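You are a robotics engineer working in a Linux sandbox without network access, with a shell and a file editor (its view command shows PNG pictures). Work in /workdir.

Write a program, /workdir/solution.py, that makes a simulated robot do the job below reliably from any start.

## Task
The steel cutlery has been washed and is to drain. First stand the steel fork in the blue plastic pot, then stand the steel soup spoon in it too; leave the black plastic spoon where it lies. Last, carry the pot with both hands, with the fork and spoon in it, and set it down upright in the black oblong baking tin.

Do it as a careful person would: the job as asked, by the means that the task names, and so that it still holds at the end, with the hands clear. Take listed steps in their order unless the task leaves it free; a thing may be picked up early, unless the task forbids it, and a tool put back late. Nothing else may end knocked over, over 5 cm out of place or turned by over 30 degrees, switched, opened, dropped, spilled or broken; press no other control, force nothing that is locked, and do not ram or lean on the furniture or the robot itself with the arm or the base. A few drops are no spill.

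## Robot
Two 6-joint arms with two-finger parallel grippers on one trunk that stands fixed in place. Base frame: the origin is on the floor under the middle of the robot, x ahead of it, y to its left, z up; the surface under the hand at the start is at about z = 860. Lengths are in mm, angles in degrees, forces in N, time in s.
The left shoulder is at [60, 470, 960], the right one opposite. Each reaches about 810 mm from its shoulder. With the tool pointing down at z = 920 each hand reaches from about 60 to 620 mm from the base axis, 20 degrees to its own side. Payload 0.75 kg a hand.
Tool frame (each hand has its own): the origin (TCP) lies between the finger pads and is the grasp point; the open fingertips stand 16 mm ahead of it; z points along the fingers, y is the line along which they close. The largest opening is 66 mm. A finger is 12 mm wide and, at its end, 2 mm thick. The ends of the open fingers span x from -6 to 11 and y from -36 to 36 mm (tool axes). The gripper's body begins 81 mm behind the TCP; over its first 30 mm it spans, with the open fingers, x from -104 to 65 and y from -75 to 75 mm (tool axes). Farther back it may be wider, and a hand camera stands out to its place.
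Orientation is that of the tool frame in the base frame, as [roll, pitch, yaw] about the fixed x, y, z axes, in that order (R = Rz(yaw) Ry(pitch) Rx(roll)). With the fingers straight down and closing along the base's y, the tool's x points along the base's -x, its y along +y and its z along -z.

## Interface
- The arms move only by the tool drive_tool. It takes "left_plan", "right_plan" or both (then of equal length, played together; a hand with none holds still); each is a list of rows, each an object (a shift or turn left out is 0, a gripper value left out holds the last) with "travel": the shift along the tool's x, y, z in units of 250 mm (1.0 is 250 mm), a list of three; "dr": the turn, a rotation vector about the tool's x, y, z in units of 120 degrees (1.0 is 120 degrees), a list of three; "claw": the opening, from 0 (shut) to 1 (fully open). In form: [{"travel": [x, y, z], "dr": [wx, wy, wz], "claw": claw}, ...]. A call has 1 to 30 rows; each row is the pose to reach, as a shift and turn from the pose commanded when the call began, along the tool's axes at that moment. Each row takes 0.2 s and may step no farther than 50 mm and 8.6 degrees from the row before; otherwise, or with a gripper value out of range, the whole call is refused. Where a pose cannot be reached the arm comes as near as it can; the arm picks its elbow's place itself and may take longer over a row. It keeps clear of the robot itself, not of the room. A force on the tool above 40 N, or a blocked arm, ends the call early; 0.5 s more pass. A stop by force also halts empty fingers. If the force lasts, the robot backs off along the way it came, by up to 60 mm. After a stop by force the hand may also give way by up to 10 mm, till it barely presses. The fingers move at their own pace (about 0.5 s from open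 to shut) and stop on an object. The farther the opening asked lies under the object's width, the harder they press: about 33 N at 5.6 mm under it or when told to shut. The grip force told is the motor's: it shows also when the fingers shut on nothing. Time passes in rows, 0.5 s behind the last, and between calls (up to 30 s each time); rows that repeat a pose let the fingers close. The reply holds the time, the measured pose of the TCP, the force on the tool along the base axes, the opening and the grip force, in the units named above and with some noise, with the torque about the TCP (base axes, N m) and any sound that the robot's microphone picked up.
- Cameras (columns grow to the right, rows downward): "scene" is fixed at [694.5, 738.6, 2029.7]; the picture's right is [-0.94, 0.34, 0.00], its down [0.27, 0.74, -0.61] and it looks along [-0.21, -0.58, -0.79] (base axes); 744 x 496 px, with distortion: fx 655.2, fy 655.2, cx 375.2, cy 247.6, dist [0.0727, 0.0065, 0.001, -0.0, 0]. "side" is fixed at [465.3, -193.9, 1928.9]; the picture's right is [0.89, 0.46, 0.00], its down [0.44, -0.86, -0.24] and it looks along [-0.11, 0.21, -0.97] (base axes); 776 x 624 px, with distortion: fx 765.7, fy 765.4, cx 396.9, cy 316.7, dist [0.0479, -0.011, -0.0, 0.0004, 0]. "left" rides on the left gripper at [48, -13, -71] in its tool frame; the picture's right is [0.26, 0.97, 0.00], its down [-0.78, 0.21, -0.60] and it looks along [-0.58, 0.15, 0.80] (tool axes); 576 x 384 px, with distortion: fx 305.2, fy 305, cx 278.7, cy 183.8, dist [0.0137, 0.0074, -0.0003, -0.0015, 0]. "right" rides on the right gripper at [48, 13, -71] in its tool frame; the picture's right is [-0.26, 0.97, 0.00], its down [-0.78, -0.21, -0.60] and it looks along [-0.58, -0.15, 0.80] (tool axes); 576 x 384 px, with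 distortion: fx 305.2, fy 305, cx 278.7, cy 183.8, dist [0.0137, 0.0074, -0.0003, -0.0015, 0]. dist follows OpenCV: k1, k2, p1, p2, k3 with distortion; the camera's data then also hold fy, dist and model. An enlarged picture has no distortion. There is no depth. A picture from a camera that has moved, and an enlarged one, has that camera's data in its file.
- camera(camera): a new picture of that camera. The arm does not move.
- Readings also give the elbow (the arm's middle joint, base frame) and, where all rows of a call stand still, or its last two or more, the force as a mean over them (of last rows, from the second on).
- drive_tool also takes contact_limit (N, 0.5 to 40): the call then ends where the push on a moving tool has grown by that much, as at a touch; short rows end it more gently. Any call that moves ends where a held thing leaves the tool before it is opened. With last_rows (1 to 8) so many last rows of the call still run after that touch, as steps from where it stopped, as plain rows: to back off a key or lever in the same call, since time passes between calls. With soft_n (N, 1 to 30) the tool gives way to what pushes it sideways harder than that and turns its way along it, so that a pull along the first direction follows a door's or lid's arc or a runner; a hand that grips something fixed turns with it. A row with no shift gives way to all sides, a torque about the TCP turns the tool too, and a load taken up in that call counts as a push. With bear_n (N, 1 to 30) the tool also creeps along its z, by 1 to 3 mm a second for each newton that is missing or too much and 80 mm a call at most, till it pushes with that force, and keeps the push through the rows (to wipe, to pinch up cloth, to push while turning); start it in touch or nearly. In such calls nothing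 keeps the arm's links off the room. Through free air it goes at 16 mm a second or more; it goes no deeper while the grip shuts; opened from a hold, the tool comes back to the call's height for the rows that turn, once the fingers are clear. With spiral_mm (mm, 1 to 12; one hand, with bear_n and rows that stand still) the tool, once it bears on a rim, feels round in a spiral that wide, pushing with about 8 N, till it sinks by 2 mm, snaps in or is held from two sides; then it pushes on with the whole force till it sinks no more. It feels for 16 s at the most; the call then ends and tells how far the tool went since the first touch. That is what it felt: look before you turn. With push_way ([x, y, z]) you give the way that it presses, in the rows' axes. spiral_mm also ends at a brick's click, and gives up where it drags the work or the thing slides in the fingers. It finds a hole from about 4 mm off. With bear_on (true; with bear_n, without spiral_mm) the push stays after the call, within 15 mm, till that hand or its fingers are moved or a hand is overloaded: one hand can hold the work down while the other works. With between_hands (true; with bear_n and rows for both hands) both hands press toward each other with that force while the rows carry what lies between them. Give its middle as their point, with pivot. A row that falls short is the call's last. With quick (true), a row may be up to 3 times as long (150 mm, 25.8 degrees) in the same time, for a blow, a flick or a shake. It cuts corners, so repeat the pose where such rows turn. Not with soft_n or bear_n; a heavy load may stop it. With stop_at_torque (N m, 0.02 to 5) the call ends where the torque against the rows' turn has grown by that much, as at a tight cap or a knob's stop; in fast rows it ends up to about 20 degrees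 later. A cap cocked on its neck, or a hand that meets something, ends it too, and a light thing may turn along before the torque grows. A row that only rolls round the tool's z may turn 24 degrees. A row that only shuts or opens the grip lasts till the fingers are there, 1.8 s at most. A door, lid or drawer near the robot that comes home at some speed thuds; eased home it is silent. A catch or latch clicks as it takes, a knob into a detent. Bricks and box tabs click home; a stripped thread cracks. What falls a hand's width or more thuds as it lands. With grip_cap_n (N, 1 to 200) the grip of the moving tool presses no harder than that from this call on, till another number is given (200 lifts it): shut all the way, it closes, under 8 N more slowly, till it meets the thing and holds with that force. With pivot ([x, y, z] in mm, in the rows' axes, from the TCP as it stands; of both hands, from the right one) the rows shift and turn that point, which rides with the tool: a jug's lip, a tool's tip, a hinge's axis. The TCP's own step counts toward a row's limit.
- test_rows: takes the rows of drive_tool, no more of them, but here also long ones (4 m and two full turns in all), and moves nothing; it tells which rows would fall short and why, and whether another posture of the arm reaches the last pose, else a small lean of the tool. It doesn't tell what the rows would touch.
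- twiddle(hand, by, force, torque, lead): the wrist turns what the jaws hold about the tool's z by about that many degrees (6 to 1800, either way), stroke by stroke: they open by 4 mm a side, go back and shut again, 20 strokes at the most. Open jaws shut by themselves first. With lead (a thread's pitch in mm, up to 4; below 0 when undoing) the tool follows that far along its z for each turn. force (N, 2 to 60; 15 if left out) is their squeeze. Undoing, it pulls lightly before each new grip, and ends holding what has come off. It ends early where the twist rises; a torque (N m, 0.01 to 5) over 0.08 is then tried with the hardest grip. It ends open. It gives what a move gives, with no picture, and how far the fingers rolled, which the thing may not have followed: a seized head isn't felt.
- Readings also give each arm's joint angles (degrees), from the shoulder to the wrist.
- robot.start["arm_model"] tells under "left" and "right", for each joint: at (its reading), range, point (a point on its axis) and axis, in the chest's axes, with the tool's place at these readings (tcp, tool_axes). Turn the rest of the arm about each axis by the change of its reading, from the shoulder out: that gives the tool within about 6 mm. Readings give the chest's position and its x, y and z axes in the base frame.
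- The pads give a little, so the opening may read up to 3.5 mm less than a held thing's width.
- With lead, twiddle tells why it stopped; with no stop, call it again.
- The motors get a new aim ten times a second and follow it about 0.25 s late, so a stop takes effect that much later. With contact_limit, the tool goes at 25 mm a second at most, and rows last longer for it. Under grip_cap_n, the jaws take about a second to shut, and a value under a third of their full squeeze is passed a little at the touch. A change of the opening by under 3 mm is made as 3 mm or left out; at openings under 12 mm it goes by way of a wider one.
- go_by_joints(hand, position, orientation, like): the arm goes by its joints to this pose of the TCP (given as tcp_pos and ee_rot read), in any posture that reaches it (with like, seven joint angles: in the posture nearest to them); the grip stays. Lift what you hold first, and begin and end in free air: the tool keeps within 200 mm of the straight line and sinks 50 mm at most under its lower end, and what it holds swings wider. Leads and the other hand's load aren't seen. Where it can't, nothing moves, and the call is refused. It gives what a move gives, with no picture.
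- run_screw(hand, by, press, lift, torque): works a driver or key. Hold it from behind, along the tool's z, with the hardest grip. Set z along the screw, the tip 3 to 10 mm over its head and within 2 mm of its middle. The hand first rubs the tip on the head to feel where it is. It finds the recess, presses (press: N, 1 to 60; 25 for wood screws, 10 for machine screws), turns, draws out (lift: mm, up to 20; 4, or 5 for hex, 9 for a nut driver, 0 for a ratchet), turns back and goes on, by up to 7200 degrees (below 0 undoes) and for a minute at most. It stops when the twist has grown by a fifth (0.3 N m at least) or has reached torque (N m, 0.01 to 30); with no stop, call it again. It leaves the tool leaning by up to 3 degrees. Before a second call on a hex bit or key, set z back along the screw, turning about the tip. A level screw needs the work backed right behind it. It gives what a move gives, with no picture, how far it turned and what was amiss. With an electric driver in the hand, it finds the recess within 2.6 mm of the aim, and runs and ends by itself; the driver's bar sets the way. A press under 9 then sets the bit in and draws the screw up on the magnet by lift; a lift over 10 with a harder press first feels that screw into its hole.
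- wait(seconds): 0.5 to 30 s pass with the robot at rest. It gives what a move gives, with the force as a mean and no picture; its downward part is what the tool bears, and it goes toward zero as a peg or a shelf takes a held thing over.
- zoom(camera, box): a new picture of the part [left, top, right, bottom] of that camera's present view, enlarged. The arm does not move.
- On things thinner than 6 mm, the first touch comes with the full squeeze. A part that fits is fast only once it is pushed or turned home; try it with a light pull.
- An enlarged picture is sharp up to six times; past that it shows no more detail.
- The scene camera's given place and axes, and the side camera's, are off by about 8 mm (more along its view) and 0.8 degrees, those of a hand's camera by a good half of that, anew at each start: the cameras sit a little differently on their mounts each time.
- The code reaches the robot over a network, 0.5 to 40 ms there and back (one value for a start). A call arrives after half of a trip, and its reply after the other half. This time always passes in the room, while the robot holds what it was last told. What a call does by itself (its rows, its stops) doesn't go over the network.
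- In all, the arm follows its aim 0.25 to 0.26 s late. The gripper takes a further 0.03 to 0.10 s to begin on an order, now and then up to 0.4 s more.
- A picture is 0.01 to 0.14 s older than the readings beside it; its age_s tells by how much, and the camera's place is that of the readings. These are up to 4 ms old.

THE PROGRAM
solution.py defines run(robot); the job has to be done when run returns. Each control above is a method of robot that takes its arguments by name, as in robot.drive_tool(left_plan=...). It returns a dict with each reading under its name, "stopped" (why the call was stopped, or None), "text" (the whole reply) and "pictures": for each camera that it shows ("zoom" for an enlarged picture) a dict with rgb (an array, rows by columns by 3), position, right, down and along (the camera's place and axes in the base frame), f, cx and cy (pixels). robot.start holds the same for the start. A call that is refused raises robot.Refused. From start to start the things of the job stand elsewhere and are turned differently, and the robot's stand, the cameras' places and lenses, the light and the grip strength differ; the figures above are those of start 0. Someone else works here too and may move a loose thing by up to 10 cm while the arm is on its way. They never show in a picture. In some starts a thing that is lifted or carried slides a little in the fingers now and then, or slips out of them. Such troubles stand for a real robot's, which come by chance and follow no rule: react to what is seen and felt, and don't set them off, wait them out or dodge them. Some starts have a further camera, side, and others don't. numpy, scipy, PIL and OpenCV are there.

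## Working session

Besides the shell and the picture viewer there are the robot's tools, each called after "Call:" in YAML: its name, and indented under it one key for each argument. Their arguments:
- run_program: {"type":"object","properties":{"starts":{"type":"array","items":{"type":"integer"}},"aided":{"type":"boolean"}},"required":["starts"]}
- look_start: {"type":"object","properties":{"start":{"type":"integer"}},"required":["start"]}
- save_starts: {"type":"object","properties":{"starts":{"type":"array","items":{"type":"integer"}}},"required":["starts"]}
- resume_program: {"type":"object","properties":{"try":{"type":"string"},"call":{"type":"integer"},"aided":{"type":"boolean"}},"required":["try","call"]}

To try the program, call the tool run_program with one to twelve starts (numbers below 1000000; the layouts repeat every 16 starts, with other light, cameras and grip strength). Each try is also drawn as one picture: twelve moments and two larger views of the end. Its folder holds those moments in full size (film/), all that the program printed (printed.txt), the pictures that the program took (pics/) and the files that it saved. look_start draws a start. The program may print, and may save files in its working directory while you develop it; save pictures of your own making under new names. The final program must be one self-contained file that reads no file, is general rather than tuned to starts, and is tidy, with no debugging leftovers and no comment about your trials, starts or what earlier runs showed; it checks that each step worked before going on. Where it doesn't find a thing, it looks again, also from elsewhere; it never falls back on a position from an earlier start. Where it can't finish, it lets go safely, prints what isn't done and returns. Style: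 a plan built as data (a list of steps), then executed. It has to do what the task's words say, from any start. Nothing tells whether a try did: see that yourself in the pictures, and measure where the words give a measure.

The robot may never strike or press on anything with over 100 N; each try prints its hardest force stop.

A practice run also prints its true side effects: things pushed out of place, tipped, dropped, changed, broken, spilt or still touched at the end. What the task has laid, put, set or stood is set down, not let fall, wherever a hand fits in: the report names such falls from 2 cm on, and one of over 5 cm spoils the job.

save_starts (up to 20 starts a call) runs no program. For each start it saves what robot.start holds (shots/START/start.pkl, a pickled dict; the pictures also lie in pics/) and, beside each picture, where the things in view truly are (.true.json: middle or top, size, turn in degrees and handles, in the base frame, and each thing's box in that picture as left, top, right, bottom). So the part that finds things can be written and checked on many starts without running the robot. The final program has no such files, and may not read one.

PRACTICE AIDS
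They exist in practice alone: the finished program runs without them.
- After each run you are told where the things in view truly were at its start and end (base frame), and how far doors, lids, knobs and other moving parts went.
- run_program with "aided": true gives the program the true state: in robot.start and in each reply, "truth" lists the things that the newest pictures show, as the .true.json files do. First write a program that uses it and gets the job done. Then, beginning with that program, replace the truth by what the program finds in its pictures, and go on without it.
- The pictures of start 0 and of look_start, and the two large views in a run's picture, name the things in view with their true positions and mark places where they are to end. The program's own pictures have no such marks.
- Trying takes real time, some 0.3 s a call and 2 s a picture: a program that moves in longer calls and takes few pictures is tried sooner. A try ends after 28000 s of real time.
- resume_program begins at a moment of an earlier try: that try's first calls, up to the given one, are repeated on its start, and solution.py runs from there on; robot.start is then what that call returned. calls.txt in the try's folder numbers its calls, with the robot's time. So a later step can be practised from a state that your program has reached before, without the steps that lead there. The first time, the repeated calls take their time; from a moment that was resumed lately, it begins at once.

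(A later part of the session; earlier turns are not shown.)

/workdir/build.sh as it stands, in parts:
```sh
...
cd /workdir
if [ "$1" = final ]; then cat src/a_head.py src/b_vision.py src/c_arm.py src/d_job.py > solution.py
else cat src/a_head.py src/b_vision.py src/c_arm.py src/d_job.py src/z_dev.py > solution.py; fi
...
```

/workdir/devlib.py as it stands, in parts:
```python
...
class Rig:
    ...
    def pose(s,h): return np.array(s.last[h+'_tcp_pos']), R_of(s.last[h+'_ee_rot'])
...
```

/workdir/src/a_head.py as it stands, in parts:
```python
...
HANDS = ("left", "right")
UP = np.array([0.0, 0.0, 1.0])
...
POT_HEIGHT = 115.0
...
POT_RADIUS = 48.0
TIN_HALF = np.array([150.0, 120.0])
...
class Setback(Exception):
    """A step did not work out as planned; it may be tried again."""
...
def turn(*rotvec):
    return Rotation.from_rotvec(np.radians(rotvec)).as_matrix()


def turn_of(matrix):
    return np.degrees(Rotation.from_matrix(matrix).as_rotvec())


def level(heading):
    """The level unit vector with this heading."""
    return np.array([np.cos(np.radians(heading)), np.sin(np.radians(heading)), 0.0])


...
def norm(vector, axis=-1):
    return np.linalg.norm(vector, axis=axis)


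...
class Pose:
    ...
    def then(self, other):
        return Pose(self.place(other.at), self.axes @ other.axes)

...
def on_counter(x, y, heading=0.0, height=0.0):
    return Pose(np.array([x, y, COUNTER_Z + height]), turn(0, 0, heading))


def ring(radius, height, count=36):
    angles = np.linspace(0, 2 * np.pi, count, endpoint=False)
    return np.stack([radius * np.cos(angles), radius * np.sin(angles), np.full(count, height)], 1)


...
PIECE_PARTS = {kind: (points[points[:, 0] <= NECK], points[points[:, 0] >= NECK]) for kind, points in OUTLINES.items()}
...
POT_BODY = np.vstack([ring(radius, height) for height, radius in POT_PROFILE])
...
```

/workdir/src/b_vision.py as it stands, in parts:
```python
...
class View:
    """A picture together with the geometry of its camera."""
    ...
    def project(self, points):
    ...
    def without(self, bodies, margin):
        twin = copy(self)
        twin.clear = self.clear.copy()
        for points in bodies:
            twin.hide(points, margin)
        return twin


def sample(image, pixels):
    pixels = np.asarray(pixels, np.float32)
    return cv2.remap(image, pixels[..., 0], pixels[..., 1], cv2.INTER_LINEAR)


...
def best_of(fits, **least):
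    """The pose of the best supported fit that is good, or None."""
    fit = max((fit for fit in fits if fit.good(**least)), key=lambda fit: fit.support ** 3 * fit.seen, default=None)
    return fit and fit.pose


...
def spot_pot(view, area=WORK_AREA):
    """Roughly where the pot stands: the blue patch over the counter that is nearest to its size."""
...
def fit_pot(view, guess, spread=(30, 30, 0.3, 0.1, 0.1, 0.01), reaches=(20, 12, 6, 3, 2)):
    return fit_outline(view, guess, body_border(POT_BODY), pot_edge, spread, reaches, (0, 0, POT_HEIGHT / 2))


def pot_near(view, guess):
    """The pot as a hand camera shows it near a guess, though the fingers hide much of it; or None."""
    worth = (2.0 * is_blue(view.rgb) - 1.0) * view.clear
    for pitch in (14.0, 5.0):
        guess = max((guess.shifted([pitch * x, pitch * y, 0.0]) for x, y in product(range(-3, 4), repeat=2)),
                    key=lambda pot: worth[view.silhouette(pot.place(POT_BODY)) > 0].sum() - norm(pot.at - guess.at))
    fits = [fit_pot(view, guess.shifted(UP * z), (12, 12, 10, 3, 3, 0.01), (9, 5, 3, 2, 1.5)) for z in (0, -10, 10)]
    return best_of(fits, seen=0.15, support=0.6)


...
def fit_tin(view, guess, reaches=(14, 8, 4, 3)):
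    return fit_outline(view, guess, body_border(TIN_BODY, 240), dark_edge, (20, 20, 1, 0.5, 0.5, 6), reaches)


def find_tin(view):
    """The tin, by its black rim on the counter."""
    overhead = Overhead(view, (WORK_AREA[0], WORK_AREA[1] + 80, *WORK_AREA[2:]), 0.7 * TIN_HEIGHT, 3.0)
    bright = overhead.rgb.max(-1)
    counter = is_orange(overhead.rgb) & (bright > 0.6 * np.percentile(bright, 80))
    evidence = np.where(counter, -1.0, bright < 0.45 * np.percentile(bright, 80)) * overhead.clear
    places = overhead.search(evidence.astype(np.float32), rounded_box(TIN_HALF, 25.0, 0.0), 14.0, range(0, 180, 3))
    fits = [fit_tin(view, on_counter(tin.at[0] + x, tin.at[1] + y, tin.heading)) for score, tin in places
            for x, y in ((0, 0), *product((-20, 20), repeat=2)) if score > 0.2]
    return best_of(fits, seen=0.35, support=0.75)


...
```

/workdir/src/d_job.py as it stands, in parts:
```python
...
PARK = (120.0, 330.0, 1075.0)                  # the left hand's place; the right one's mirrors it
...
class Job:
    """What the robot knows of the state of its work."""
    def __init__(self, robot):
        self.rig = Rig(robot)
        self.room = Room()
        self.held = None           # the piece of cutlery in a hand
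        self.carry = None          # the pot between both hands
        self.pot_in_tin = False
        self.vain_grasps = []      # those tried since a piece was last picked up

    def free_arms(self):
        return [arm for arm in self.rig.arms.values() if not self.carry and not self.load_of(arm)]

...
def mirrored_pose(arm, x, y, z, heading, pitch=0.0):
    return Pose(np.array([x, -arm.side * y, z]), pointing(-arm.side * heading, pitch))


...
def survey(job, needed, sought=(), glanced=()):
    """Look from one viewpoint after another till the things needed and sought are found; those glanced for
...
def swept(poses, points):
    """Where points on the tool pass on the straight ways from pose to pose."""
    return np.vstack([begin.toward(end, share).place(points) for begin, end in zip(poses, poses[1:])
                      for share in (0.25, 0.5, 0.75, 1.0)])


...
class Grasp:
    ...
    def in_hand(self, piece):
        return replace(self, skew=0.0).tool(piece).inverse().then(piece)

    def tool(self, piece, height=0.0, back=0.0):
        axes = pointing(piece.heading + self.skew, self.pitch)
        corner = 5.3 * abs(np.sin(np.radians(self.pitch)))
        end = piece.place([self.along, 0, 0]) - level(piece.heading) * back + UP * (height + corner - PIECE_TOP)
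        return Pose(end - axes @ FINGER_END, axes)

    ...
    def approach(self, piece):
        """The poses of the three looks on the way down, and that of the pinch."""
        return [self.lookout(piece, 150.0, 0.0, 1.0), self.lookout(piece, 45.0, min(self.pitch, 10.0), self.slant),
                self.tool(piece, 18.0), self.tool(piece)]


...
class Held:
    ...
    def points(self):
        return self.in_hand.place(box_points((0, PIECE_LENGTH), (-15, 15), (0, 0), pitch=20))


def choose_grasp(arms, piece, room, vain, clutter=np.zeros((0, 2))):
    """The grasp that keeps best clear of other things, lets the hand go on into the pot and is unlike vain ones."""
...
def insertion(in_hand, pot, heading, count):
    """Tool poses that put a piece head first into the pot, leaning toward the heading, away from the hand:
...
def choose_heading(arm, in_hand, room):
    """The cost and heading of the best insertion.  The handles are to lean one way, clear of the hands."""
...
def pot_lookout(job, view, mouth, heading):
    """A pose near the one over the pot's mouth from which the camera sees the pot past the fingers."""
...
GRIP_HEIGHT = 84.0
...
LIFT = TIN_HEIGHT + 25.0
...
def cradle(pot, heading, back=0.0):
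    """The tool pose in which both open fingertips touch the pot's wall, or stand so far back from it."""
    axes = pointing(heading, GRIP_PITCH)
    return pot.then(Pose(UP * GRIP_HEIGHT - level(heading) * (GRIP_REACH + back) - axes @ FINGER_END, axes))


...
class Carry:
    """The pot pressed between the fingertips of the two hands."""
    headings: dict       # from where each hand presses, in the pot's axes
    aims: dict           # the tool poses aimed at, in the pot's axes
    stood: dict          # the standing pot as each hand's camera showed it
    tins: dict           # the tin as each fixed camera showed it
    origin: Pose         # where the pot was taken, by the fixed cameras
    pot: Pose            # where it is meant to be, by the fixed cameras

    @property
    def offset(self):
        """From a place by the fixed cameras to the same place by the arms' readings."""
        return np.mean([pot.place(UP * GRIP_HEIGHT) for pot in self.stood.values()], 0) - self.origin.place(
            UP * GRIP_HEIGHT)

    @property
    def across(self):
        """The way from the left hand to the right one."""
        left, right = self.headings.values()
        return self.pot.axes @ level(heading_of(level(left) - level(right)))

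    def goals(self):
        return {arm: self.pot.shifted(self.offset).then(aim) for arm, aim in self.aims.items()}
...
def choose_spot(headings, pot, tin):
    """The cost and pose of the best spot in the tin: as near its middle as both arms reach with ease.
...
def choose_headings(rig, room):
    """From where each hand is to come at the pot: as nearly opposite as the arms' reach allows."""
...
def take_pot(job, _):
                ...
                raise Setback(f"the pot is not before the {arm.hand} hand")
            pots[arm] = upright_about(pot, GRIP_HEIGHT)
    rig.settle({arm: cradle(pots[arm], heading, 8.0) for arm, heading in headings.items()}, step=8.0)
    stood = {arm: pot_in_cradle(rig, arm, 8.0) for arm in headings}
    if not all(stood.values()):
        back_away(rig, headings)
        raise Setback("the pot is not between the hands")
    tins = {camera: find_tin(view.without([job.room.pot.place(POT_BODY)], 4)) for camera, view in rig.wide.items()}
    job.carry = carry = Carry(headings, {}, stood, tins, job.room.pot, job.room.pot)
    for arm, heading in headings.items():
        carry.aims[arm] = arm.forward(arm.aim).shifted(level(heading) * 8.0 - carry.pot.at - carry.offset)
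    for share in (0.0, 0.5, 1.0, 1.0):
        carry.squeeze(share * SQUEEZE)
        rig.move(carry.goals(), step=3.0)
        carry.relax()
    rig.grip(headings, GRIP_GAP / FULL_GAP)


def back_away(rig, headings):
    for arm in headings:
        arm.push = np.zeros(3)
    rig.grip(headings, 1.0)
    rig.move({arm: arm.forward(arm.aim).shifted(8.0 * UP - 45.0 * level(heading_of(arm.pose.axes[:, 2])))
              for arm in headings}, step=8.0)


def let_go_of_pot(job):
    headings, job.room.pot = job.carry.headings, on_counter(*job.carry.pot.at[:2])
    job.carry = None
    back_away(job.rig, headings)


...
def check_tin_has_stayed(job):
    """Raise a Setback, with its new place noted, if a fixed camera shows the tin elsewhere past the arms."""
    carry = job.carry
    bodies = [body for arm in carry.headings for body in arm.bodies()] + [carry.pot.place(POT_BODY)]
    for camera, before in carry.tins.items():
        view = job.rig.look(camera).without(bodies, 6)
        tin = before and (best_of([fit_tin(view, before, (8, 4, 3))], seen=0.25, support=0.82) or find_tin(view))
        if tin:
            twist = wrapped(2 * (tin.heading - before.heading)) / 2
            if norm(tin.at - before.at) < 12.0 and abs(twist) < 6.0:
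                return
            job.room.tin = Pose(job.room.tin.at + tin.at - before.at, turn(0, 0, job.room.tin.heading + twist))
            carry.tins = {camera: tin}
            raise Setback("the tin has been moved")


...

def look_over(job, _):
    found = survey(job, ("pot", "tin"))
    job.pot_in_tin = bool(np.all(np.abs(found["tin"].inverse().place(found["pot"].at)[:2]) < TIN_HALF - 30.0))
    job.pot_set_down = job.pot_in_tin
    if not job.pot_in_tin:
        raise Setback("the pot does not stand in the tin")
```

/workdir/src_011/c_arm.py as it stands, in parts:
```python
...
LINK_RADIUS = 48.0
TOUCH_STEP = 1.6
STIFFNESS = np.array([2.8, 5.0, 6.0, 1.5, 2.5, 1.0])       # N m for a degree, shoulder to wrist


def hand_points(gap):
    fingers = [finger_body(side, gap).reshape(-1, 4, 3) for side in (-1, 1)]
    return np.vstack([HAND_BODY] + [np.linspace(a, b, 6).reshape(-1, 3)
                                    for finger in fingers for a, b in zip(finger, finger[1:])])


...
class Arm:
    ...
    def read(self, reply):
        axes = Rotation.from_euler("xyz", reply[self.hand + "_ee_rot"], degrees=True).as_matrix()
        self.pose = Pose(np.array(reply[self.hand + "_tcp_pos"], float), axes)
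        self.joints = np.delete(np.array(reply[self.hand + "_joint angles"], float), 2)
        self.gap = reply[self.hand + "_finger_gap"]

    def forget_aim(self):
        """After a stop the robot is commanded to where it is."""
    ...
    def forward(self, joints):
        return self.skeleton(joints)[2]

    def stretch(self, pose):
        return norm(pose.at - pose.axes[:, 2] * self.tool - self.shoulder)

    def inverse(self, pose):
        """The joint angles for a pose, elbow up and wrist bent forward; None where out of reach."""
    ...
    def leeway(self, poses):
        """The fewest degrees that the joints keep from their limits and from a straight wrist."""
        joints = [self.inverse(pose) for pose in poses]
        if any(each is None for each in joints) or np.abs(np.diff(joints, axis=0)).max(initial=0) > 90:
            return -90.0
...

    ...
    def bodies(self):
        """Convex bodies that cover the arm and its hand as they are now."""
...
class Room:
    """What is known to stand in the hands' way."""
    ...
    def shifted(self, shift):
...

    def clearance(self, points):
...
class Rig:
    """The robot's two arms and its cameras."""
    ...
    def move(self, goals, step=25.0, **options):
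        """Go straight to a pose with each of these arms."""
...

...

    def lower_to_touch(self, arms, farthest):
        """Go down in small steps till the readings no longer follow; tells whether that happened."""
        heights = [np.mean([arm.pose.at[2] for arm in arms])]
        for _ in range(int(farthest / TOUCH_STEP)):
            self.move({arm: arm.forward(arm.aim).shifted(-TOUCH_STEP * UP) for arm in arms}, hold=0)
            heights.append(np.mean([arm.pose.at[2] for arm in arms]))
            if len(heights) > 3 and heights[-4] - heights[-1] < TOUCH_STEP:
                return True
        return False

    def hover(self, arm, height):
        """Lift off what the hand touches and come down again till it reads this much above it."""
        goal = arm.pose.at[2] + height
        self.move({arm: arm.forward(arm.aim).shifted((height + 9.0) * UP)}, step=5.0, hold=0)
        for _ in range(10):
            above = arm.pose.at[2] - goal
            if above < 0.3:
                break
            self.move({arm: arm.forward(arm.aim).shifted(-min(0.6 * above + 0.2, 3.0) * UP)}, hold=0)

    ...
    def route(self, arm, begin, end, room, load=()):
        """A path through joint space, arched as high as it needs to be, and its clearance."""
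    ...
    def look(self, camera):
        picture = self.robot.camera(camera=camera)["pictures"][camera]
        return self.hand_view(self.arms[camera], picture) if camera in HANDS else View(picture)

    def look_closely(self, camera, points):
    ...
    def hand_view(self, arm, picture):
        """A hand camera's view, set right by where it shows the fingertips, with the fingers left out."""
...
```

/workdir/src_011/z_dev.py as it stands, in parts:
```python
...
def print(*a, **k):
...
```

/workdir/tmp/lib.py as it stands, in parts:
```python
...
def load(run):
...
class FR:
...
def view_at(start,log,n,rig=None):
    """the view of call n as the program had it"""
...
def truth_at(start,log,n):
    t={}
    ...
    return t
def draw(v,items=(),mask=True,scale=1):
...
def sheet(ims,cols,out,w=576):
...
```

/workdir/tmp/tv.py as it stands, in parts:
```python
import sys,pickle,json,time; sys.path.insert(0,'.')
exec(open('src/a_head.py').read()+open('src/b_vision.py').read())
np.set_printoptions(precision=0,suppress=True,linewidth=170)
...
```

```bash
cd /workdir && python3 - <<'EOF'
import re
p='src/d_job.py'; s=open(p).read()
i=s.index('def look_over(job, _):')
s=s[:i]+'''def look_over(job, _):
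    found = survey(job, ("pot", "tin"))
    place = found["tin"].inverse().place(found["pot"].at)
    job.pot_in_tin = job.pot_let_go = bool(np.all(np.abs(place[:2]) < TIN_HALF - 30.0))
    if not job.pot_in_tin:
        raise Setback("it stands elsewhere")


# ---------------------------------------------------------------- the plan

def is_taken_up(job, kind):
    return kind in job.room.standing or bool(job.held and job.held.kind == kind)


@dataclass(frozen=True)
class Step:
    says: str
    act: Callable
    thing: str
    done: Callable
    tries: int = 8


PLAN = [
    Step("pick up the fork", pick_up, "fork", is_taken_up),
    Step("stand the fork in the pot", stand_in_pot, "fork", lambda job, kind: kind in job.room.standing),
    Step("pick up the spoon", pick_up, "spoon", is_taken_up),
    Step("stand the spoon in the pot", stand_in_pot, "spoon", lambda job, kind: kind in job.room.standing),
    Step("take the pot in both hands", take_pot, "pot", lambda job, _: job.pot_let_go or job.carry is not None),
    Step("set the pot down in the tin", carry_pot, "pot", lambda job, _: job.pot_let_go),
    Step("see the pot stand in the tin", look_over, "pot", lambda job, _: job.pot_in_tin),
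]


def steps_left(job):
    return [step for step in PLAN if not step.done(job, step.thing)]


def attempt(job, says, act, *arguments):
    try:
        act(job, *arguments)
    except (Setback, job.rig.robot.Refused) as setback:
        print(f"Could not {says}: {setback}.")
        job.rig.fixed_cameras.reverse()


def run(robot):
    """Always go on with the first step whose result does not hold, so that what was lost is done again."""
    job, tries = Job(robot), Counter()
    while steps_left(job):
        step = steps_left(job)[0]
        tries[step] += 1
        if tries[step] > step.tries:
            break
        attempt(job, step.says, step.act, step.thing)
    undone = "; ".join(step.says for step in steps_left(job))
    if job.held:
        attempt(job, f"lay the {job.held.kind} down", lay_down)
    for says, act in (("put the pot back", put_pot_back), ("set the pot down", set_pot_down)):
        if job.carry:
            attempt(job, says, act)
    for arm in job.free_arms():
        attempt(job, f"take the {arm.hand} hand away", park, arm)
    print(f"Not done: {undone}." if undone else "The pot stands in the tin with the fork and the spoon in it.")
'''
s=s.replace('''        self.pot_in_tin = False
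''','''        self.pot_let_go = False
        self.pot_in_tin = False
''',1)
s=s.replace('''    headings, job.room.pot = job.carry.headings, on_counter(*job.carry.pot.at[:2])
    job.carry = None
    back_away(job.rig, headings)''','''    carry, job.carry, job.pot_let_go = job.carry, None, True
    job.room.pot = on_counter(*carry.pot.at[:2])
    back_away(job.rig, carry.headings)''')
s=s.replace('''    origin: Pose         # where the pot was taken, by the fixed cameras
    pot: Pose            # where it is meant to be, by the fixed cameras

    @property
    def offset(self):
        """From a place by the fixed cameras to the same place by the arms' readings."""
        return np.mean([pot.place(UP * GRIP_HEIGHT) for pot in self.stood.values()], 0) - self.origin.place(
            UP * GRIP_HEIGHT)
''','''    origin: Pose         # where the pot was taken, by the fixed cameras
    pot: Pose            # where it is meant to be, by the fixed cameras
    offset: np.ndarray   # from a place by the fixed cameras to the same place by the arms' readings
''')
s=s.replace('''    job.carry = carry = Carry(headings, {}, stood, tins, job.room.pot, job.room.pot)
    for arm, heading in headings.items():
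        carry.aims[arm] = arm.forward(arm.aim).shifted(level(heading) * 8.0 - carry.pot.at - carry.offset)
''','''    origin, middle = on_counter(*job.room.pot.at[:2]), np.mean([pot.at for pot in pots.values()], 0)
    aims = {arm: arm.forward(arm.aim).shifted(level(heading) * 8.0 - middle) for arm, heading in headings.items()}
    job.carry = carry = Carry(headings, aims, stood, tins, origin, origin, middle - origin.at)
''')
open(p,'w').write(s)

p='src/c_arm.py'; s=open(p).read()
s=s.replace('''        self.gap = reply[self.hand + "_finger_gap"]
''','''        self.gap = reply[self.hand + "_finger_gap"]
        self.force = np.array(reply[self.hand + "_contact_force"], float)
''')
old=s[s.index('    def lower_to_touch('):s.index('    def hover(')]
new='''    def lower_to_touch(self, arms, farthest):
        """Go down in small steps till the readings no longer follow, or the force rises; tells whether they did."""
        heights, forces = [np.mean([arm.pose.at[2] for arm in arms])], []
        for _ in range(int(farthest / TOUCH_STEP)):
            self.move({arm: arm.forward(arm.aim).shifted(-TOUCH_STEP * UP) for arm in arms}, hold=0)
            heights.append(np.mean([arm.pose.at[2] for arm in arms]))
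            forces.append(np.mean([arm.force[2] for arm in arms]))
            stalled = len(heights) > 3 and heights[-4] - heights[-1] < TOUCH_STEP
            if stalled or forces[-1] > np.median(forces[:3]) + TOUCH_FORCE:
                return True
        return False

'''
s=s.replace(old,new).replace('TOUCH_STEP = 1.6\n','TOUCH_STEP = 1.6\nTOUCH_FORCE = 11.0\n')
s=s.replace('''        return self.hand_view(self.arms[camera], picture) if camera in HANDS else View(picture)
''','''        if camera in HANDS:
            return self.hand_view(self.arms[camera], picture)
        return View(picture).without([body for arm in self.arms.values() for body in arm.bodies()], 3)
''')
open(p,'w').write(s)

p='src/d_job.py'; s=open(p).read()
s=s.replace('''    bodies = [body for arm in carry.headings for body in arm.bodies()] + [carry.pot.place(POT_BODY)]
''','''    bodies = [body for arm in carry.headings for body in arm.bodies()] + [carry.pot.place(POT_BODY)]
''')
open(p,'w').write(s)

p='src/b_vision.py'; s=open(p).read()
s=s.replace('''def pot_near(view, guess):''','''def find_pot(view):
    guess = spot_pot(view)
    return guess and best_of([fit_pot(view, guess)], seen=0.4, support=0.45)


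def pot_near(view, guess):''')
s=s.replace("return best_of(fits, seen=0.35, support=0.75)","return best_of(fits, seen=0.35, support=0.62)")
open(p,'w').write(s)
EOF
grep -n "lower_to_touch" runs/011_start1/trace.txt | head -40 | sed 's/dR=\[[^]]*\]//' | cut -c1-170
```

```text
42:[34] t=59.0 move<lower_to_touch<pick_up l n=2 p=[280.9 177.  889.2] d=[ 0.4 -0.7  1. ]  F=[-0.2, -1.9, 6.8] gap=27.0 g=0.1
43:[35] t=59.9 move<lower_to_touch<pick_up l n=2 p=[280.7 177.  887.8] d=[ 0.2 -0.7  1.2]  F=[0.7, -2.1, 6.0] gap=27.0 g=0.0
44:[36] t=60.8 move<lower_to_touch<pick_up l n=2 p=[281.2 177.2 886.2] d=[ 0.7 -0.5  1.2]  F=[0.1, -2.1, 6.5] gap=27.0 g=0.2
45:[37] t=61.8 move<lower_to_touch<pick_up l n=2 p=[281.1 177.1 884.8] d=[ 0.6 -0.6  1.4]  F=[-0.9, -2.8, 5.8] gap=27.0 g=0.2
46:[38] t=62.7 move<lower_to_touch<pick_up l n=2 p=[281.1 177.7 883.2] d=[ 0.6 -0.   1.4]  F=[0.2, -1.5, 6.5] gap=27.0 g=0.1
47:[39] t=63.6 move<lower_to_touch<pick_up l n=2 p=[281.1 177.8 880.6] d=[0.6 0.1 0.4]  F=[-1.3, 0.5, 4.5] gap=27.0 g=0.1
48:[40] t=64.5 move<lower_to_touch<pick_up l n=2 p=[281.5 177.6 879.6] d=[ 1.  -0.1  1. ]  F=[1.7, -1.3, 6.7] gap=27.0 g=0.0
49:[41] t=65.5 move<lower_to_touch<pick_up l n=2 p=[281.2 177.6 878.2] d=[ 0.7 -0.1  1.2]  F=[-3.1, 1.7, 7.5] gap=27.0 g=0.1
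50:[42] t=66.4 move<lower_to_touch<pick_up l n=2 p=[281.3 177.6 878.1] d=[ 0.8 -0.1  2.7]  F=[0.2, 1.3, 15.3] gap=27.0 g=0.2
51:[43] t=67.3 move<lower_to_touch<pick_up l n=2 p=[281.5 177.6 878.1] d=[ 1.  -0.1  4.3]  F=[0.0, 2.4, 17.7] gap=27.3 g=0.8
80:[60] t=98.6 move<lower_to_touch<stand_in_pot l n=2 p=[ 400.3   84.9 1011.1] d=[-0.3 -0.3 -1.3]  F=[-0.6, -1.8, 5.2] gap=11.3 g=33.1
81:[61] t=99.6 move<lower_to_touch<stand_in_pot l n=2 p=[ 400.2   85.  1009.6] d=[-0.4 -0.2 -1.2]  F=[-0.6, -2.7, 4.5] gap=11.3 g=33.1
82:[62] t=100.5 move<lower_to_touch<stand_in_pot l n=2 p=[ 400.3   85.  1007.7] d=[-0.3 -0.2 -1.5]  F=[-0.2, -1.1, 3.7] gap=11.3 g=32.8
83:[63] t=101.4 move<lower_to_touch<stand_in_pot l n=2 p=[ 400.4   84.8 1006. ] d=[-0.2 -0.4 -1.6]  F=[-1.2, -2.5, 5.2] gap=11.3 g=33.5
84:[64] t=102.3 move<lower_to_touch<stand_in_pot l n=2 p=[ 400.4   84.7 1004.9] d=[-0.2 -0.5 -1.1]  F=[-0.6, -2.1, 5.4] gap=11.3 g=32.8
85:[65] t=103.3 move<lower_to_touch<stand_in_pot l n=2 p=[ 400.4   84.8 1002.8] d=[-0.2 -0.4 -1.6]  F=[0.3, -1.8, 4.5] gap=11.3 g=32.5
86:[66] t=104.2 move<lower_to_touch<stand_in_pot l n=2 p=[ 400.5   84.7 1001. ] d=[-0.1 -0.5 -1.8]  F=[-0.5, -2.3, 4.7] gap=11.3 g=33.1
87:[67] t=105.1 move<lower_to_touch<stand_in_pot l n=2 p=[400.6  84.8 999.6] d=[ 0.  -0.4 -1.6]  F=[0.2, -2.5, 5.6] gap=11.3 g=33.1
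88:[68] t=106.0 move<lower_to_touch<stand_in_pot l n=2 p=[400.7  84.7 998.2] d=[ 0.1 -0.5 -1.4]  F=[0.2, -2.4, 5.6] gap=11.3 g=33.2
89:[69] t=107.0 move<lower_to_touch<stand_in_pot l n=2 p=[400.9  84.4 998.1] d=[ 0.3 -0.8  0.1]  F=[-0.7, -0.8, 6.1] gap=11.3 g=33.4
90:[70] t=107.9 move<lower_to_touch<stand_in_pot l n=2 p=[401.   84.2 998. ] d=[ 0.4 -1.   1.6]  F=[-0.7, 0.9, 5.2] gap=11.3 g=33.6
91:[71] t=108.8 move<lower_to_touch<stand_in_pot l n=2 p=[401.5  84.2 997.8] d=[ 0.9 -1.   3. ]  F=[0.3, -1.9, 7.6] gap=11.3 g=33.4
125:[106] t=147.0 move<lower_to_touch<pick_up r n=2 p=[291.2 -75.  882.2] d=[1.5 0.5 1.4]  F=[1.6, 2.6, 5.8] gap=27.0 g=0.0
126:[107] t=147.9 move<lower_to_touch<pick_up r n=2 p=[290.6 -75.6 879.4] d=[ 0.9 -0.1  0.2]  F=[-0.2, -1.4, 6.3] gap=27.0 g=0.1
127:[108] t=148.9 move<lower_to_touch<pick_up r n=2 p=[291.1 -75.  878.7] d=[1.4 0.5 1.1]  F=[2.0, 2.3, 6.4] gap=27.0 g=0.0
128:[109] t=149.8 move<lower_to_touch<pick_up r n=2 p=[291.2 -74.8 877.7] d=[1.5 0.7 1.7]  F=[2.8, 2.6, 6.3] gap=27.0 g=0.0
129:[110] t=150.7 move<lower_to_touch<pick_up r n=2 p=[291.4 -74.5 876.1] d=[1.7 1.  1.7]  F=[2.3, 3.2, 5.5] gap=27.0 g=0.1
130:[111] t=151.7 move<lower_to_touch<pick_up r n=2 p=[291.3 -74.4 875.5] d=[1.6 1.1 2.7]  F=[3.0, 2.9, 10.8] gap=27.0 g=0.1
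131:[112] t=152.6 move<lower_to_touch<pick_up r n=2 p=[291.4 -74.3 875.4] d=[1.7 1.2 4.2]  F=[3.2, 2.9, 15.3] gap=26.7 g=0.1
132:[113] t=153.5 move<lower_to_touch<pick_up r n=2 p=[291.5 -74.4 875.4] d=[1.8 1.1 5.8]  F=[3.6, 3.0, 17.0] gap=26.7 g=0.2
163:[140] t=193.9 move<lower_to_touch<pick_up r n=2 p=[291.2 -72.5 882.6] d=[0.6 1.5 1.3]  F=[2.6, 2.8, 5.7] gap=27.0 g=0.1
164:[141] t=194.9 move<lower_to_touch<pick_up r n=2 p=[290.8 -72.5 881.2] d=[0.2 1.5 1.5]  F=[2.4, 2.8, 5.4] gap=27.0 g=0.1
165:[142] t=195.8 move<lower_to_touch<pick_up r n=2 p=[290.8 -72.8 879. ] d=[0.2 1.2 0.9]  F=[3.6, 3.6, 6.9] gap=27.0 g=0.0
166:[143] t=196.7 move<lower_to_touch<pick_up r n=2 p=[290.6 -73.1 877.7] d=[0.  0.9 1.2]  F=[1.8, 3.5, 5.8] gap=27.0 g=0.1
167:[144] t=197.6 move<lower_to_touch<pick_up r n=2 p=[290.7 -73.  876.5] d=[0.1 1.  1.6]  F=[1.7, 2.6, 5.4] gap=27.0 g=0.0
168:[145] t=198.6 move<lower_to_touch<pick_up r n=2 p=[290.7 -72.9 875.4] d=[0.1 1.1 2.1]  F=[0.5, 1.2, 8.7] gap=27.0 g=0.1
169:[146] t=199.5 move<lower_to_touch<pick_up r n=2 p=[290.8 -72.8 875.4] d=[0.2 1.2 3.7]  F=[3.1, 3.2, 14.0] gap=27.0 g=0.1
170:[147] t=200.4 move<lower_to_touch<pick_up r n=2 p=[290.9 -72.8 875.3] d=[0.3 1.2 5.2]  F=[3.2, 1.9, 14.7] gap=26.7 g=0.0
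200:[165] t=235.2 move<lower_to_touch<stand_in_pot r n=2 p=[ 393.8  107.1 1001.3] d=[-0.2  0.2 -0.6]  F=[2.0, 2.8, 5.8] gap=11.6 g=32.5
201:[166] t=236.1 move<lower_to_touch<stand_in_pot r n=2 p=[393.3 107.  999.8] d=[-0.7  0.1 -0.5]  F=[2.6, 3.2, 5.3] gap=11.6 g=32.9
```

```bash
cd /workdir && python3 - <<'EOF'
p='src/c_arm.py'; s=open(p).read()
s=s.replace("for body in arm.bodies()], 3)","for body in arm.bodies()], 6)")
open(p,'w').write(s)
p='src/d_job.py'; s=open(p).read()
s=s.replace('''    bodies = [body for arm in carry.headings for body in arm.bodies()] + [carry.pot.place(POT_BODY)]
''','').replace("view = job.rig.look(camera).without(bodies, 6)","view = job.rig.look(camera).without([carry.pot.place(POT_BODY)], 6)")
open(p,'w').write(s)
EOF
cat > tmp/tp.py <<'EOF'
import sys,pickle,json,time; sys.path.insert(0,'.')
exec(''.join(open(f'src/{n}.py').read() for n in ('a_head','b_vision','c_arm','d_job')))
np.set_printoptions(precision=0,suppress=True,linewidth=170)
def truths(s):
    t={}
    for c in ['scene','side','left','right']:
        for th in json.load(open(f'shots/{s}/pics/000_{c}.true.json'))['things']: t[th['name']]=th
    return t
class R: pass
for s in range(16):
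    r=R(); r.start=pickle.load(open(f'shots/{s}/start.pkl','rb')); t=truths(s); job=Job(r); rig=job.rig
    room=job.room=Room(on_counter(*t['cutlery pot']['centre'][:2]),on_counter(*t['pie tin']['centre'][:2],t['pie tin']['yaw']))
    o=f'{s} '
    for arm in rig.arms.values():
        arm.aim=arm.inverse(mirrored_pose(arm,*PARK,-67.))
    for k,n in (('fork','fork'),('spoon','soup spoon')):
        piece=on_counter(*t[n]['centre'][:2],t[n]['yaw'],5).then(Pose(np.array([-95.,0,0]))); t0=time.time()
        g=choose_grasp(rig.arms.values(),piece,room,[]); t1=time.time()-t0; ih=g.in_hand(piece); c,h=choose_heading(g.arm,ih,room); arm=g.arm
        cl=room.clearance(swept(g.approach(piece),hand_points(36))).min()
        c1,_=rig.route(arm,arm.aim,arm.inverse(g.approach(piece)[0]),room)
        up=g.tool(piece); up=next(p for p in [up.shifted(UP*(z-up.at[2])) for z in range(1060,870,-15)] if arm.leeway([p])>3 and arm.stretch(p)<588); ins=insertion(ih,room.pot,h,len(room.standing))
        job.held=Held(k,arm,piece,ih); arm.gap=11.5
        v=rig.hand_view(arm,r.start['pictures'][arm.hand]).without([arm.pose.then(ih).place(part) for part in PIECE_PARTS[k]],4)
        t0=time.time(); L=pot_lookout(job,v,ins[0],h); t2=time.time()-t0
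        marks=room.pot.place(np.vstack([ring(POT_RADIUS + 28.0, POT_HEIGHT, 48), POT_BODY[::4]]))
        seen=sample(v.clear,v.project(arm.pose.then(L.inverse()).place(marks))[None]).mean()
        c2,p=rig.route(arm,arm.inverse(up),arm.inverse(L),room,[job.held.points()])
        o+=f'| {k} {arm.hand[0]} s{g.along:.0f} a{g.pitch:.0f} k{g.skew:.0f} sl{g.slant} cl{cl:.0f} H{h} c{c:.1f} rt {c1:.0f} {c2:.0f} L{(L.at-ins[0].at)@turn(0,0,h)} dip{norm(turn_of(L.axes@ins[0].axes.T)):.0f} seen{seen:.2f} {t1:.1f}s {t2:.1f}s '
        room.standing[k]=h; job.held=None; arm.gap=66
    t0=time.time(); H=choose_headings(rig,room); c,spot=choose_spot(H,room.pot,room.tin)
    o+=f"| {list(H.values())} tw{spot.heading:.0f} c{c:.1f} spot {room.tin.inverse().place(spot.at)[:2]} str {[round(a.stretch(cradle(spot,h).shifted(LIFT*UP))) for a,h in H.items()]} {time.time()-t0:.1f}s"
    print(o)
EOF
python3 tmp/tp.py
```

```text
0 | fork l s42 a10 k0 sl1 cl54 H0 c0.0 rt 151 76 L[-100.  120.   25.] dip45 seen0.74 0.0s 0.1s | spoon r s42 a0 k0 sl1 cl24 H45 c1.9 rt 83 60 L[-150.   90.   25.] dip30 seen0.75 0.2s 0.1s | [-70, 70] tw0 c1.9 spot [-20.  54.] str [521, 539] 0.2s
1 | fork l s49 a0 k0 sl0 cl14 H0 c0.0 rt 35 80 L[-100.  120.   25.] dip45 seen0.83 0.2s 0.1s | spoon l s42 a20 k0 sl0 cl32 H0 c0.0 rt 41 86 L[-150.  120.   25.] dip15 seen0.82 0.3s 0.1s | [-60, 80] tw-15 c1.8 spot [-41.  54.] str [525, 530] 0.2s
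2 | fork l s42 a10 k0 sl1 cl74 H0 c0.0 rt 151 84 L[-100.  120.   25.] dip45 seen0.60 0.0s 0.1s | spoon r s42 a0 k0 sl1 cl28 H45 c1.8 rt 151 76 L[-150.   90.   25.] dip30 seen0.71 0.3s 0.1s | [-80, 80] tw0 c1.0 spot [-62.   0.] str [524, 536] 0.2s
3 | fork l s42 a-10 k0 sl0 cl14 H-15 c1.8 rt 49 77 L[-100.  120.   25.] dip60 seen0.75 0.5s 0.0s | spoon r s42 a0 k0 sl0 cl10 H0 c0.6 rt 35 75 L[ -50. -120.   25.] dip60 seen0.65 0.6s 0.0s | [-80, 70] tw15 c5.2 spot [-41.  54.] str [555, 554] 0.2s
4 | fork l s42 a10 k0 sl1 cl45 H-15 c0.7 rt 149 84 L[-150.  120.   25.] dip30 seen0.69 0.0s 0.1s | spoon r s42 a10 k0 sl1 cl101 H30 c1.8 rt 150 64 L[-150. -120.   25.] dip30 seen0.77 0.2s 0.1s | [-70, 90] tw0 c0.3 spot [  0. -18.] str [529, 527] 0.2s
5 | fork l s28 a40 k-11 sl1 cl14 H0 c0.0 rt 68 82 L[-100.  120.   25.] dip15 seen0.85 0.5s 0.1s | spoon r s49 a0 k0 sl1 cl60 H60 c3.5 rt 127 78 L[-150.   90.   25.] dip30 seen0.78 0.6s 0.1s | [-70, 90] tw-15 c0.9 spot [  0. -36.] str [525, 516] 0.2s
6 | fork l s42 a0 k0 sl1 cl21 H0 c0.0 rt 66 107 L[-100.  120.   25.] dip45 seen0.84 0.0s 0.1s | spoon r s42 a0 k0 sl1 cl57 H45 c2.0 rt 150 85 L[-150.  120.   25.] dip15 seen0.79 0.3s 0.1s | [-70, 80] tw0 c0.2 spot [ 0. 18.] str [529, 522] 0.2s
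7 | fork l s28 a20 k11 sl1 cl18 H-15 c0.7 rt 87 94 L[-100.  120.   25.] dip30 seen0.71 0.4s 0.1s | spoon r s42 a0 k0 sl1 cl99 H30 c2.1 rt 150 75 L[-150. -120.   25.] dip30 seen0.57 0.3s 0.1s | [-70, 80] tw-15 c4.9 spot [ 62. -54.] str [531, 563] 0.2s
8 | fork l s42 a0 k0 sl0 cl27 H0 c0.0 rt 58 102 L[-100.  120.   25.] dip45 seen0.84 0.1s 0.1s | spoon r s42 a0 k0 sl1 cl86 H45 c2.0 rt 151 90 L[-150.  120.   25.] dip15 seen0.84 0.3s 0.1s | [-70, 80] tw-15 c3.3 spot [ 82. -54.] str [509, 545] 0.2s
9 | fork l s42 a10 k0 sl1 cl37 H0 c0.0 rt 151 79 L[-100.  120.   25.] dip45 seen0.73 0.0s 0.1s | spoon r s42 a-10 k0 sl1 cl74 H45 c3.4 rt 134 96 L[-150.   90.   25.] dip30 seen0.65 0.7s 0.0s | [-70, 80] tw-15 c1.3 spot [ 20. -36.] str [531, 534] 0.2s
10 | fork l s42 a10 k0 sl1 cl26 H0 c0.0 rt 136 76 L[-150.  -90.   25.] dip15 seen0.87 0.0s 0.1s | spoon r s42 a-10 k0 sl1 cl73 H45 c5.9 rt 151 71 L[-150.   90.   25.] dip30 seen0.89 0.9s 0.1s | [-70, 80] tw-15 c2.0 spot [ 62. -54.] str [525, 527] 0.2s
11 | fork l s42 a10 k0 sl1 cl59 H0 c0.0 rt 152 87 L[-50. 120.  25.] dip45 seen0.82 0.0s 0.1s | spoon r s42 a0 k0 sl1 cl128 H45 c2.1 rt 150 152 L[-150. -120.   25.] dip30 seen0.64 0.3s 0.1s | [-70, 80] tw-15 c5.0 spot [ 41. -54.] str [556, 549] 0.2s
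12 | fork l s42 a10 k0 sl1 cl29 H0 c0.0 rt 137 77 L[-150. -120.   25.] dip15 seen0.96 0.0s 0.1s | spoon l s42 a10 k0 sl1 cl36 H0 c0.0 rt 79 132 L[-150.  -90.   25.] dip15 seen0.89 0.0s 0.1s | [-50, 90] tw-30 c9.3 spot [ 82. -54.] str [526, 585] 0.1s
13 | fork l s42 a10 k0 sl1 cl48 H0 c0.0 rt 138 88 L[-150.  120.   60.] dip30 seen0.89 0.0s 0.1s | spoon r s42 a0 k0 sl1 cl37 H30 c1.5 rt 87 72 L[-100. -120.   25.] dip45 seen0.81 0.2s 0.1s | [-80, 80] tw0 c1.5 spot [-41.  54.] str [527, 529] 0.2s
14 | fork l s42 a10 k0 sl1 cl28 H0 c0.0 rt 101 47 L[ 0. 30. 25.] dip0 seen0.30 0.0s 0.1s | spoon r s42 a0 k0 sl1 cl61 H30 c1.6 rt 151 80 L[-100. -120.   25.] dip45 seen0.81 0.2s 0.1s | [-80, 70] tw0 c0.9 spot [-21.  36.] str [522, 530] 0.2s
15 | fork l s42 a0 k0 sl1 cl129 H-30 c1.3 rt 150 152 L[-150.  120.   25.] dip45 seen0.68 0.2s 0.1s | spoon l s42 a0 k0 sl1 cl36 H-45 c0.7 rt 120 73 L[-150.  -90.   25.] dip30 seen0.78 0.2s 0.1s | [-70, 80] tw0 c1.5 spot [-41. -54.] str [531, 526] 0.2s
```

```bash
cd /workdir && cat > tmp/ts.py <<'EOF'
# pot and tin in all fixed-camera pictures with parked arms
import sys; sys.path.insert(0,'/workdir/tmp')
from lib import *
for run in sys.argv[1:]:
    start,log=load(run); rig=Rig(FR(start)); last={}
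    for n in range(1,len(log)):
        name,k,r=log[n]
        if not isinstance(r,dict): continue
        if 'left_tcp_pos' in r:
            for a in rig.arms.values(): a.read(r)
        if name=='camera' and k['camera'] not in HANDS and all(abs(a.pose.at[1])>300 and a.pose.at[2]>1060 for a in rig.arms.values()):
            cam=k['camera']; T=truth_at(start,log,n); key=(tuple(np.round(np.array(T['cutlery pot']['centre'])/10)),tuple(T['pie tin']['centre']),tuple(round(a.pose.at[0]/50) for a in rig.arms.values()), T['fork']['centre'][2]>900,T['soup spoon']['centre'][2]>900)
            if last.get(cam)==key: continue
            last[cam]=key
            v=View(r['pictures'][cam]).without([b for a in rig.arms.values() for b in a.bodies()],6)
            t0=time.time(); g=spot_pot(v); o=f'{run[4:]} {n} {cam} '
            if g:
                f=fit_pot(v,g); o+=f"pot {(f.pose.at-T['cutlery pot']['centre'])[:2]} {f.seen:.2f}/{f.support:.2f} x{T['cutlery pot']['centre'][0]:.0f} "; v=v.without([f.pose.place(POT_BODY)],2)
            else: o+='NO POT '
            tin=find_tin(v)
            if tin: f=fit_tin(v,tin); o+=f"tin {(tin.at-T['pie tin']['centre'])[:2]} {(tin.heading-T['pie tin']['yaw']+90)%180-90:.0f} {f.seen:.2f}/{f.support:.2f}"
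            else: o+='NO TIN'
            print(o,f'{time.time()-t0:.1f}s')
EOF
python3 tmp/ts.py 011_start{1,3,4,5,6,7,8,9}
```

```text
start1 6 scene pot [13.1  1. ] 1.00/1.00 x374 tin [9.9 0.8] -0 1.00/0.97 0.6s
start1 7 side pot [ -2.2 -12.2] 1.00/1.00 x374 tin [ -4.4 -11.8] -0 1.00/0.98 0.6s
start1 81 side pot [ -2.5 -12. ] 1.00/0.99 x380 tin [ -4.4 -11.8] -0 1.00/0.99 0.6s
start1 82 scene pot [12.9  1.1] 1.00/0.94 x380 tin [9.9 0.8] -0 1.00/0.97 0.6s
start1 179 side pot [ -2.5 -12. ] 1.00/0.97 x380 tin [ -4.4 -11.8] -0 1.00/0.98 0.6s
start1 180 scene pot [13.   1.1] 1.00/0.98 x380 tin [9.8 0.9] -0 1.00/0.97 0.6s
start1 269 side pot [-1.  -9.8] 1.00/0.47 x563 tin [ -4.3 -11.9] -0 1.00/0.99 0.6s
start1 270 scene pot [14.  -7.9] 1.00/0.66 x563 tin [10.3 -0. ] -0 0.96/0.93 0.6s
start3 6 scene pot [-0.2 17.7] 1.00/0.84 x302 tin [ 0.8 17.1] -1 0.67/0.89 0.5s
start3 7 side pot [-3.   7.8] 1.00/1.00 x302 tin [-5.   7.3] -0 1.00/1.00 0.7s
start3 17 side pot [-3.4  7.7] 1.00/1.00 x399 tin [-5.   7.3] -0 1.00/1.00 0.7s
start3 18 scene pot [-1.3 14.4] 1.00/0.62 x399 tin [ 0.8 17.1] -1 0.67/0.89 0.6s
start3 70 side pot [-2.6  6.9] 1.00/0.98 x402 tin [-5.   7.3] -0 1.00/1.00 0.7s
start3 71 scene pot [-0.5 14. ] 1.00/0.65 x402 tin [ 0.4 16.8] -1 0.67/0.89 0.6s
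start3 117 side pot [-2.6  6.9] 1.00/0.98 x402 tin [-4.9  7.3] -0 1.00/1.00 0.7s
start3 118 scene pot [-0.5 13.9] 1.00/0.63 x402 tin [ 0.7 17.1] -1 0.67/0.89 0.6s
start4 6 scene pot [-5.   1.5] 1.00/1.00 x356 tin [-5.7  0.1] 0 0.87/1.00 0.6s
start4 7 side pot [3.3 8.7] 1.00/1.00 x356 tin [ 3.5 10.2] 0 0.94/1.00 0.7s
start4 63 scene pot [-4.7  1.6] 1.00/0.99 x356 tin [-5.8 -0.2] 0 0.87/1.00 0.6s
start4 64 side pot [3.4 8.7] 1.00/0.97 x356 tin [ 3.5 10.2] 0 0.94/1.00 0.7s
start5 6 scene pot [-11.7  -9.2] 1.00/0.99 x265 tin [-10.2 -14.9] -1 1.00/0.99 0.6s
start5 7 side pot [-8.7 -3.5] 1.00/1.00 x265 tin [-10.1  -2. ] 0 1.00/1.00 0.7s
start6 6 scene pot [-5. -4.] 1.00/0.97 x387 tin [-7.2 -2.4] -0 0.97/1.00 0.7s
start6 7 side pot [-0.5  1. ] 1.00/1.00 x387 tin [-3.5  1.4] -1 1.00/0.99 0.7s
start6 76 scene pot [-4.8 -4.2] 1.00/0.98 x387 tin [-7.3 -2.4] -0 0.97/1.00 0.7s
start6 77 side pot [-0.9  1.1] 1.00/0.97 x387 tin [-3.5  1.4] -1 1.00/0.98 0.7s
start7 6 scene pot [-13.2  -9.5] 1.00/1.00 x353 tin [-9.9 -7.9] 1 1.00/1.00 0.5s
start7 7 side pot [5.4 0.5] 1.00/1.00 x353 tin [4.5 0.6] 0 1.00/1.00 0.6s
start7 67 scene pot [-13.1  -9.9] 1.00/1.00 x354 tin [-9.9 -7.9] 1 1.00/1.00 0.5s
start7 68 side pot [5.3 0.1] 1.00/0.98 x354 tin [4.5 0.6] 0 1.00/1.00 0.6s
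start7 126 scene pot [-12.8  -9.8] 1.00/1.00 x363 tin [-9.9 -7.9] 1 1.00/1.00 0.5s
start7 127 side pot [5.5 0.3] 1.00/0.95 x363 tin [4.5 0.6] 0 1.00/1.00 0.6s
start8 6 scene pot [ 3.5 -4.7] 1.00/1.00 x388 tin [ 3.1 -3.7] -0 0.90/1.00 0.5s
start8 7 side pot [-1.5  4.3] 1.00/1.00 x388 tin [-5.   5.3] -0 1.00/0.99 0.6s
start8 69 scene pot [ 3.4 -4.7] 1.00/1.00 x388 tin [ 3.1 -3.8] -0 0.90/1.00 0.5s
start8 70 side pot [-1.5  4.1] 1.00/0.97 x388 tin [-5.   5.3] -0 1.00/0.99 0.7s
start8 117 scene pot [ 3.4 -4.6] 1.00/1.00 x388 tin [ 3.  -3.8] -0 0.90/1.00 0.5s
start8 118 side pot [-1.5  4.1] 1.00/0.97 x388 tin [-5.   5.3] -0 1.00/0.99 0.6s
start8 158 scene pot [ 3.5 -4.7] 1.00/1.00 x388 tin [ 3.1 -3.8] -0 0.90/1.00 0.5s
start8 159 side pot [-1.7  4.4] 1.00/0.96 x388 tin [-5.   5.3] -0 1.00/0.99 0.6s
start8 232 scene pot [ 3.3 -4.4] 1.00/0.81 x558 tin [ 2.9 -4.3] -0 0.75/1.00 0.5s
start8 233 side pot [-3.6  7. ] 1.00/0.52 x558 tin [-4.8  5.3] -0 1.00/0.96 0.7s
start9 6 scene pot [-2.7  2.2] 1.00/1.00 x387 tin [-2.7 -0.8] -1 1.00/1.00 0.6s
start9 7 side pot [-3.8 -1.4] 1.00/1.00 x387 tin [-5.8 -1.2] -1 1.00/1.00 0.6s
start9 196 side pot [-3.9 -1.3] 1.00/0.97 x387 tin [-5.8 -1.2] -1 1.00/1.00 0.6s
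start9 197 scene pot [-3.1  2. ] 1.00/1.00 x387 tin [-2.7 -0.8] -1 1.00/0.99 0.6s
start9 269 side pot [-3.8 -1.4] 1.00/0.95 x387 tin [-5.7 -1.2] -1 1.00/1.00 0.6s
start9 270 scene pot [-3.1  2. ] 1.00/0.99 x387 tin [-2.7 -0.8] -1 1.00/0.99 0.6s
start9 349 side pot [-7.9 -0.6] 1.00/0.49 x560 tin [-5.5 -1.2] -1 1.00/1.00 0.7s
start9 350 scene pot [-2.1 -4.2] 1.00/0.58 x560 tin [-2.6 -1.4] -1 0.93/0.97 0.7s
```

```bash
cd /workdir && cat > tmp/t6.py <<'EOF'
import sys; sys.path.insert(0,'/workdir/tmp')
from lib import *
ims=[]
for run,n in (('011_start1',269),('011_start1',270),('011_start9',349),('011_start9',350),('011_start3',18),('011_start8',233)):
    start,log=load(run); v,rig=view_at(start,log,n)
    f=fit_pot(v,spot_pot(v))
    im=draw(v,[(f.pose.place(f.points[f.met&f.clear]),(0,255,0)),(f.pose.place(f.points[~f.met&f.clear]),(0,0,255))],scale=4); c=v.project(f.pose.at+UP*50)*4
    x,y=int(max(c[0]-220,0)),int(max(c[1]-220,0)); ims.append(im[y:y+440,x:x+440])
sheet(ims,3,'tmp/a.png',440)
EOF
python3 tmp/t6.py
```

```text
(no output)
```

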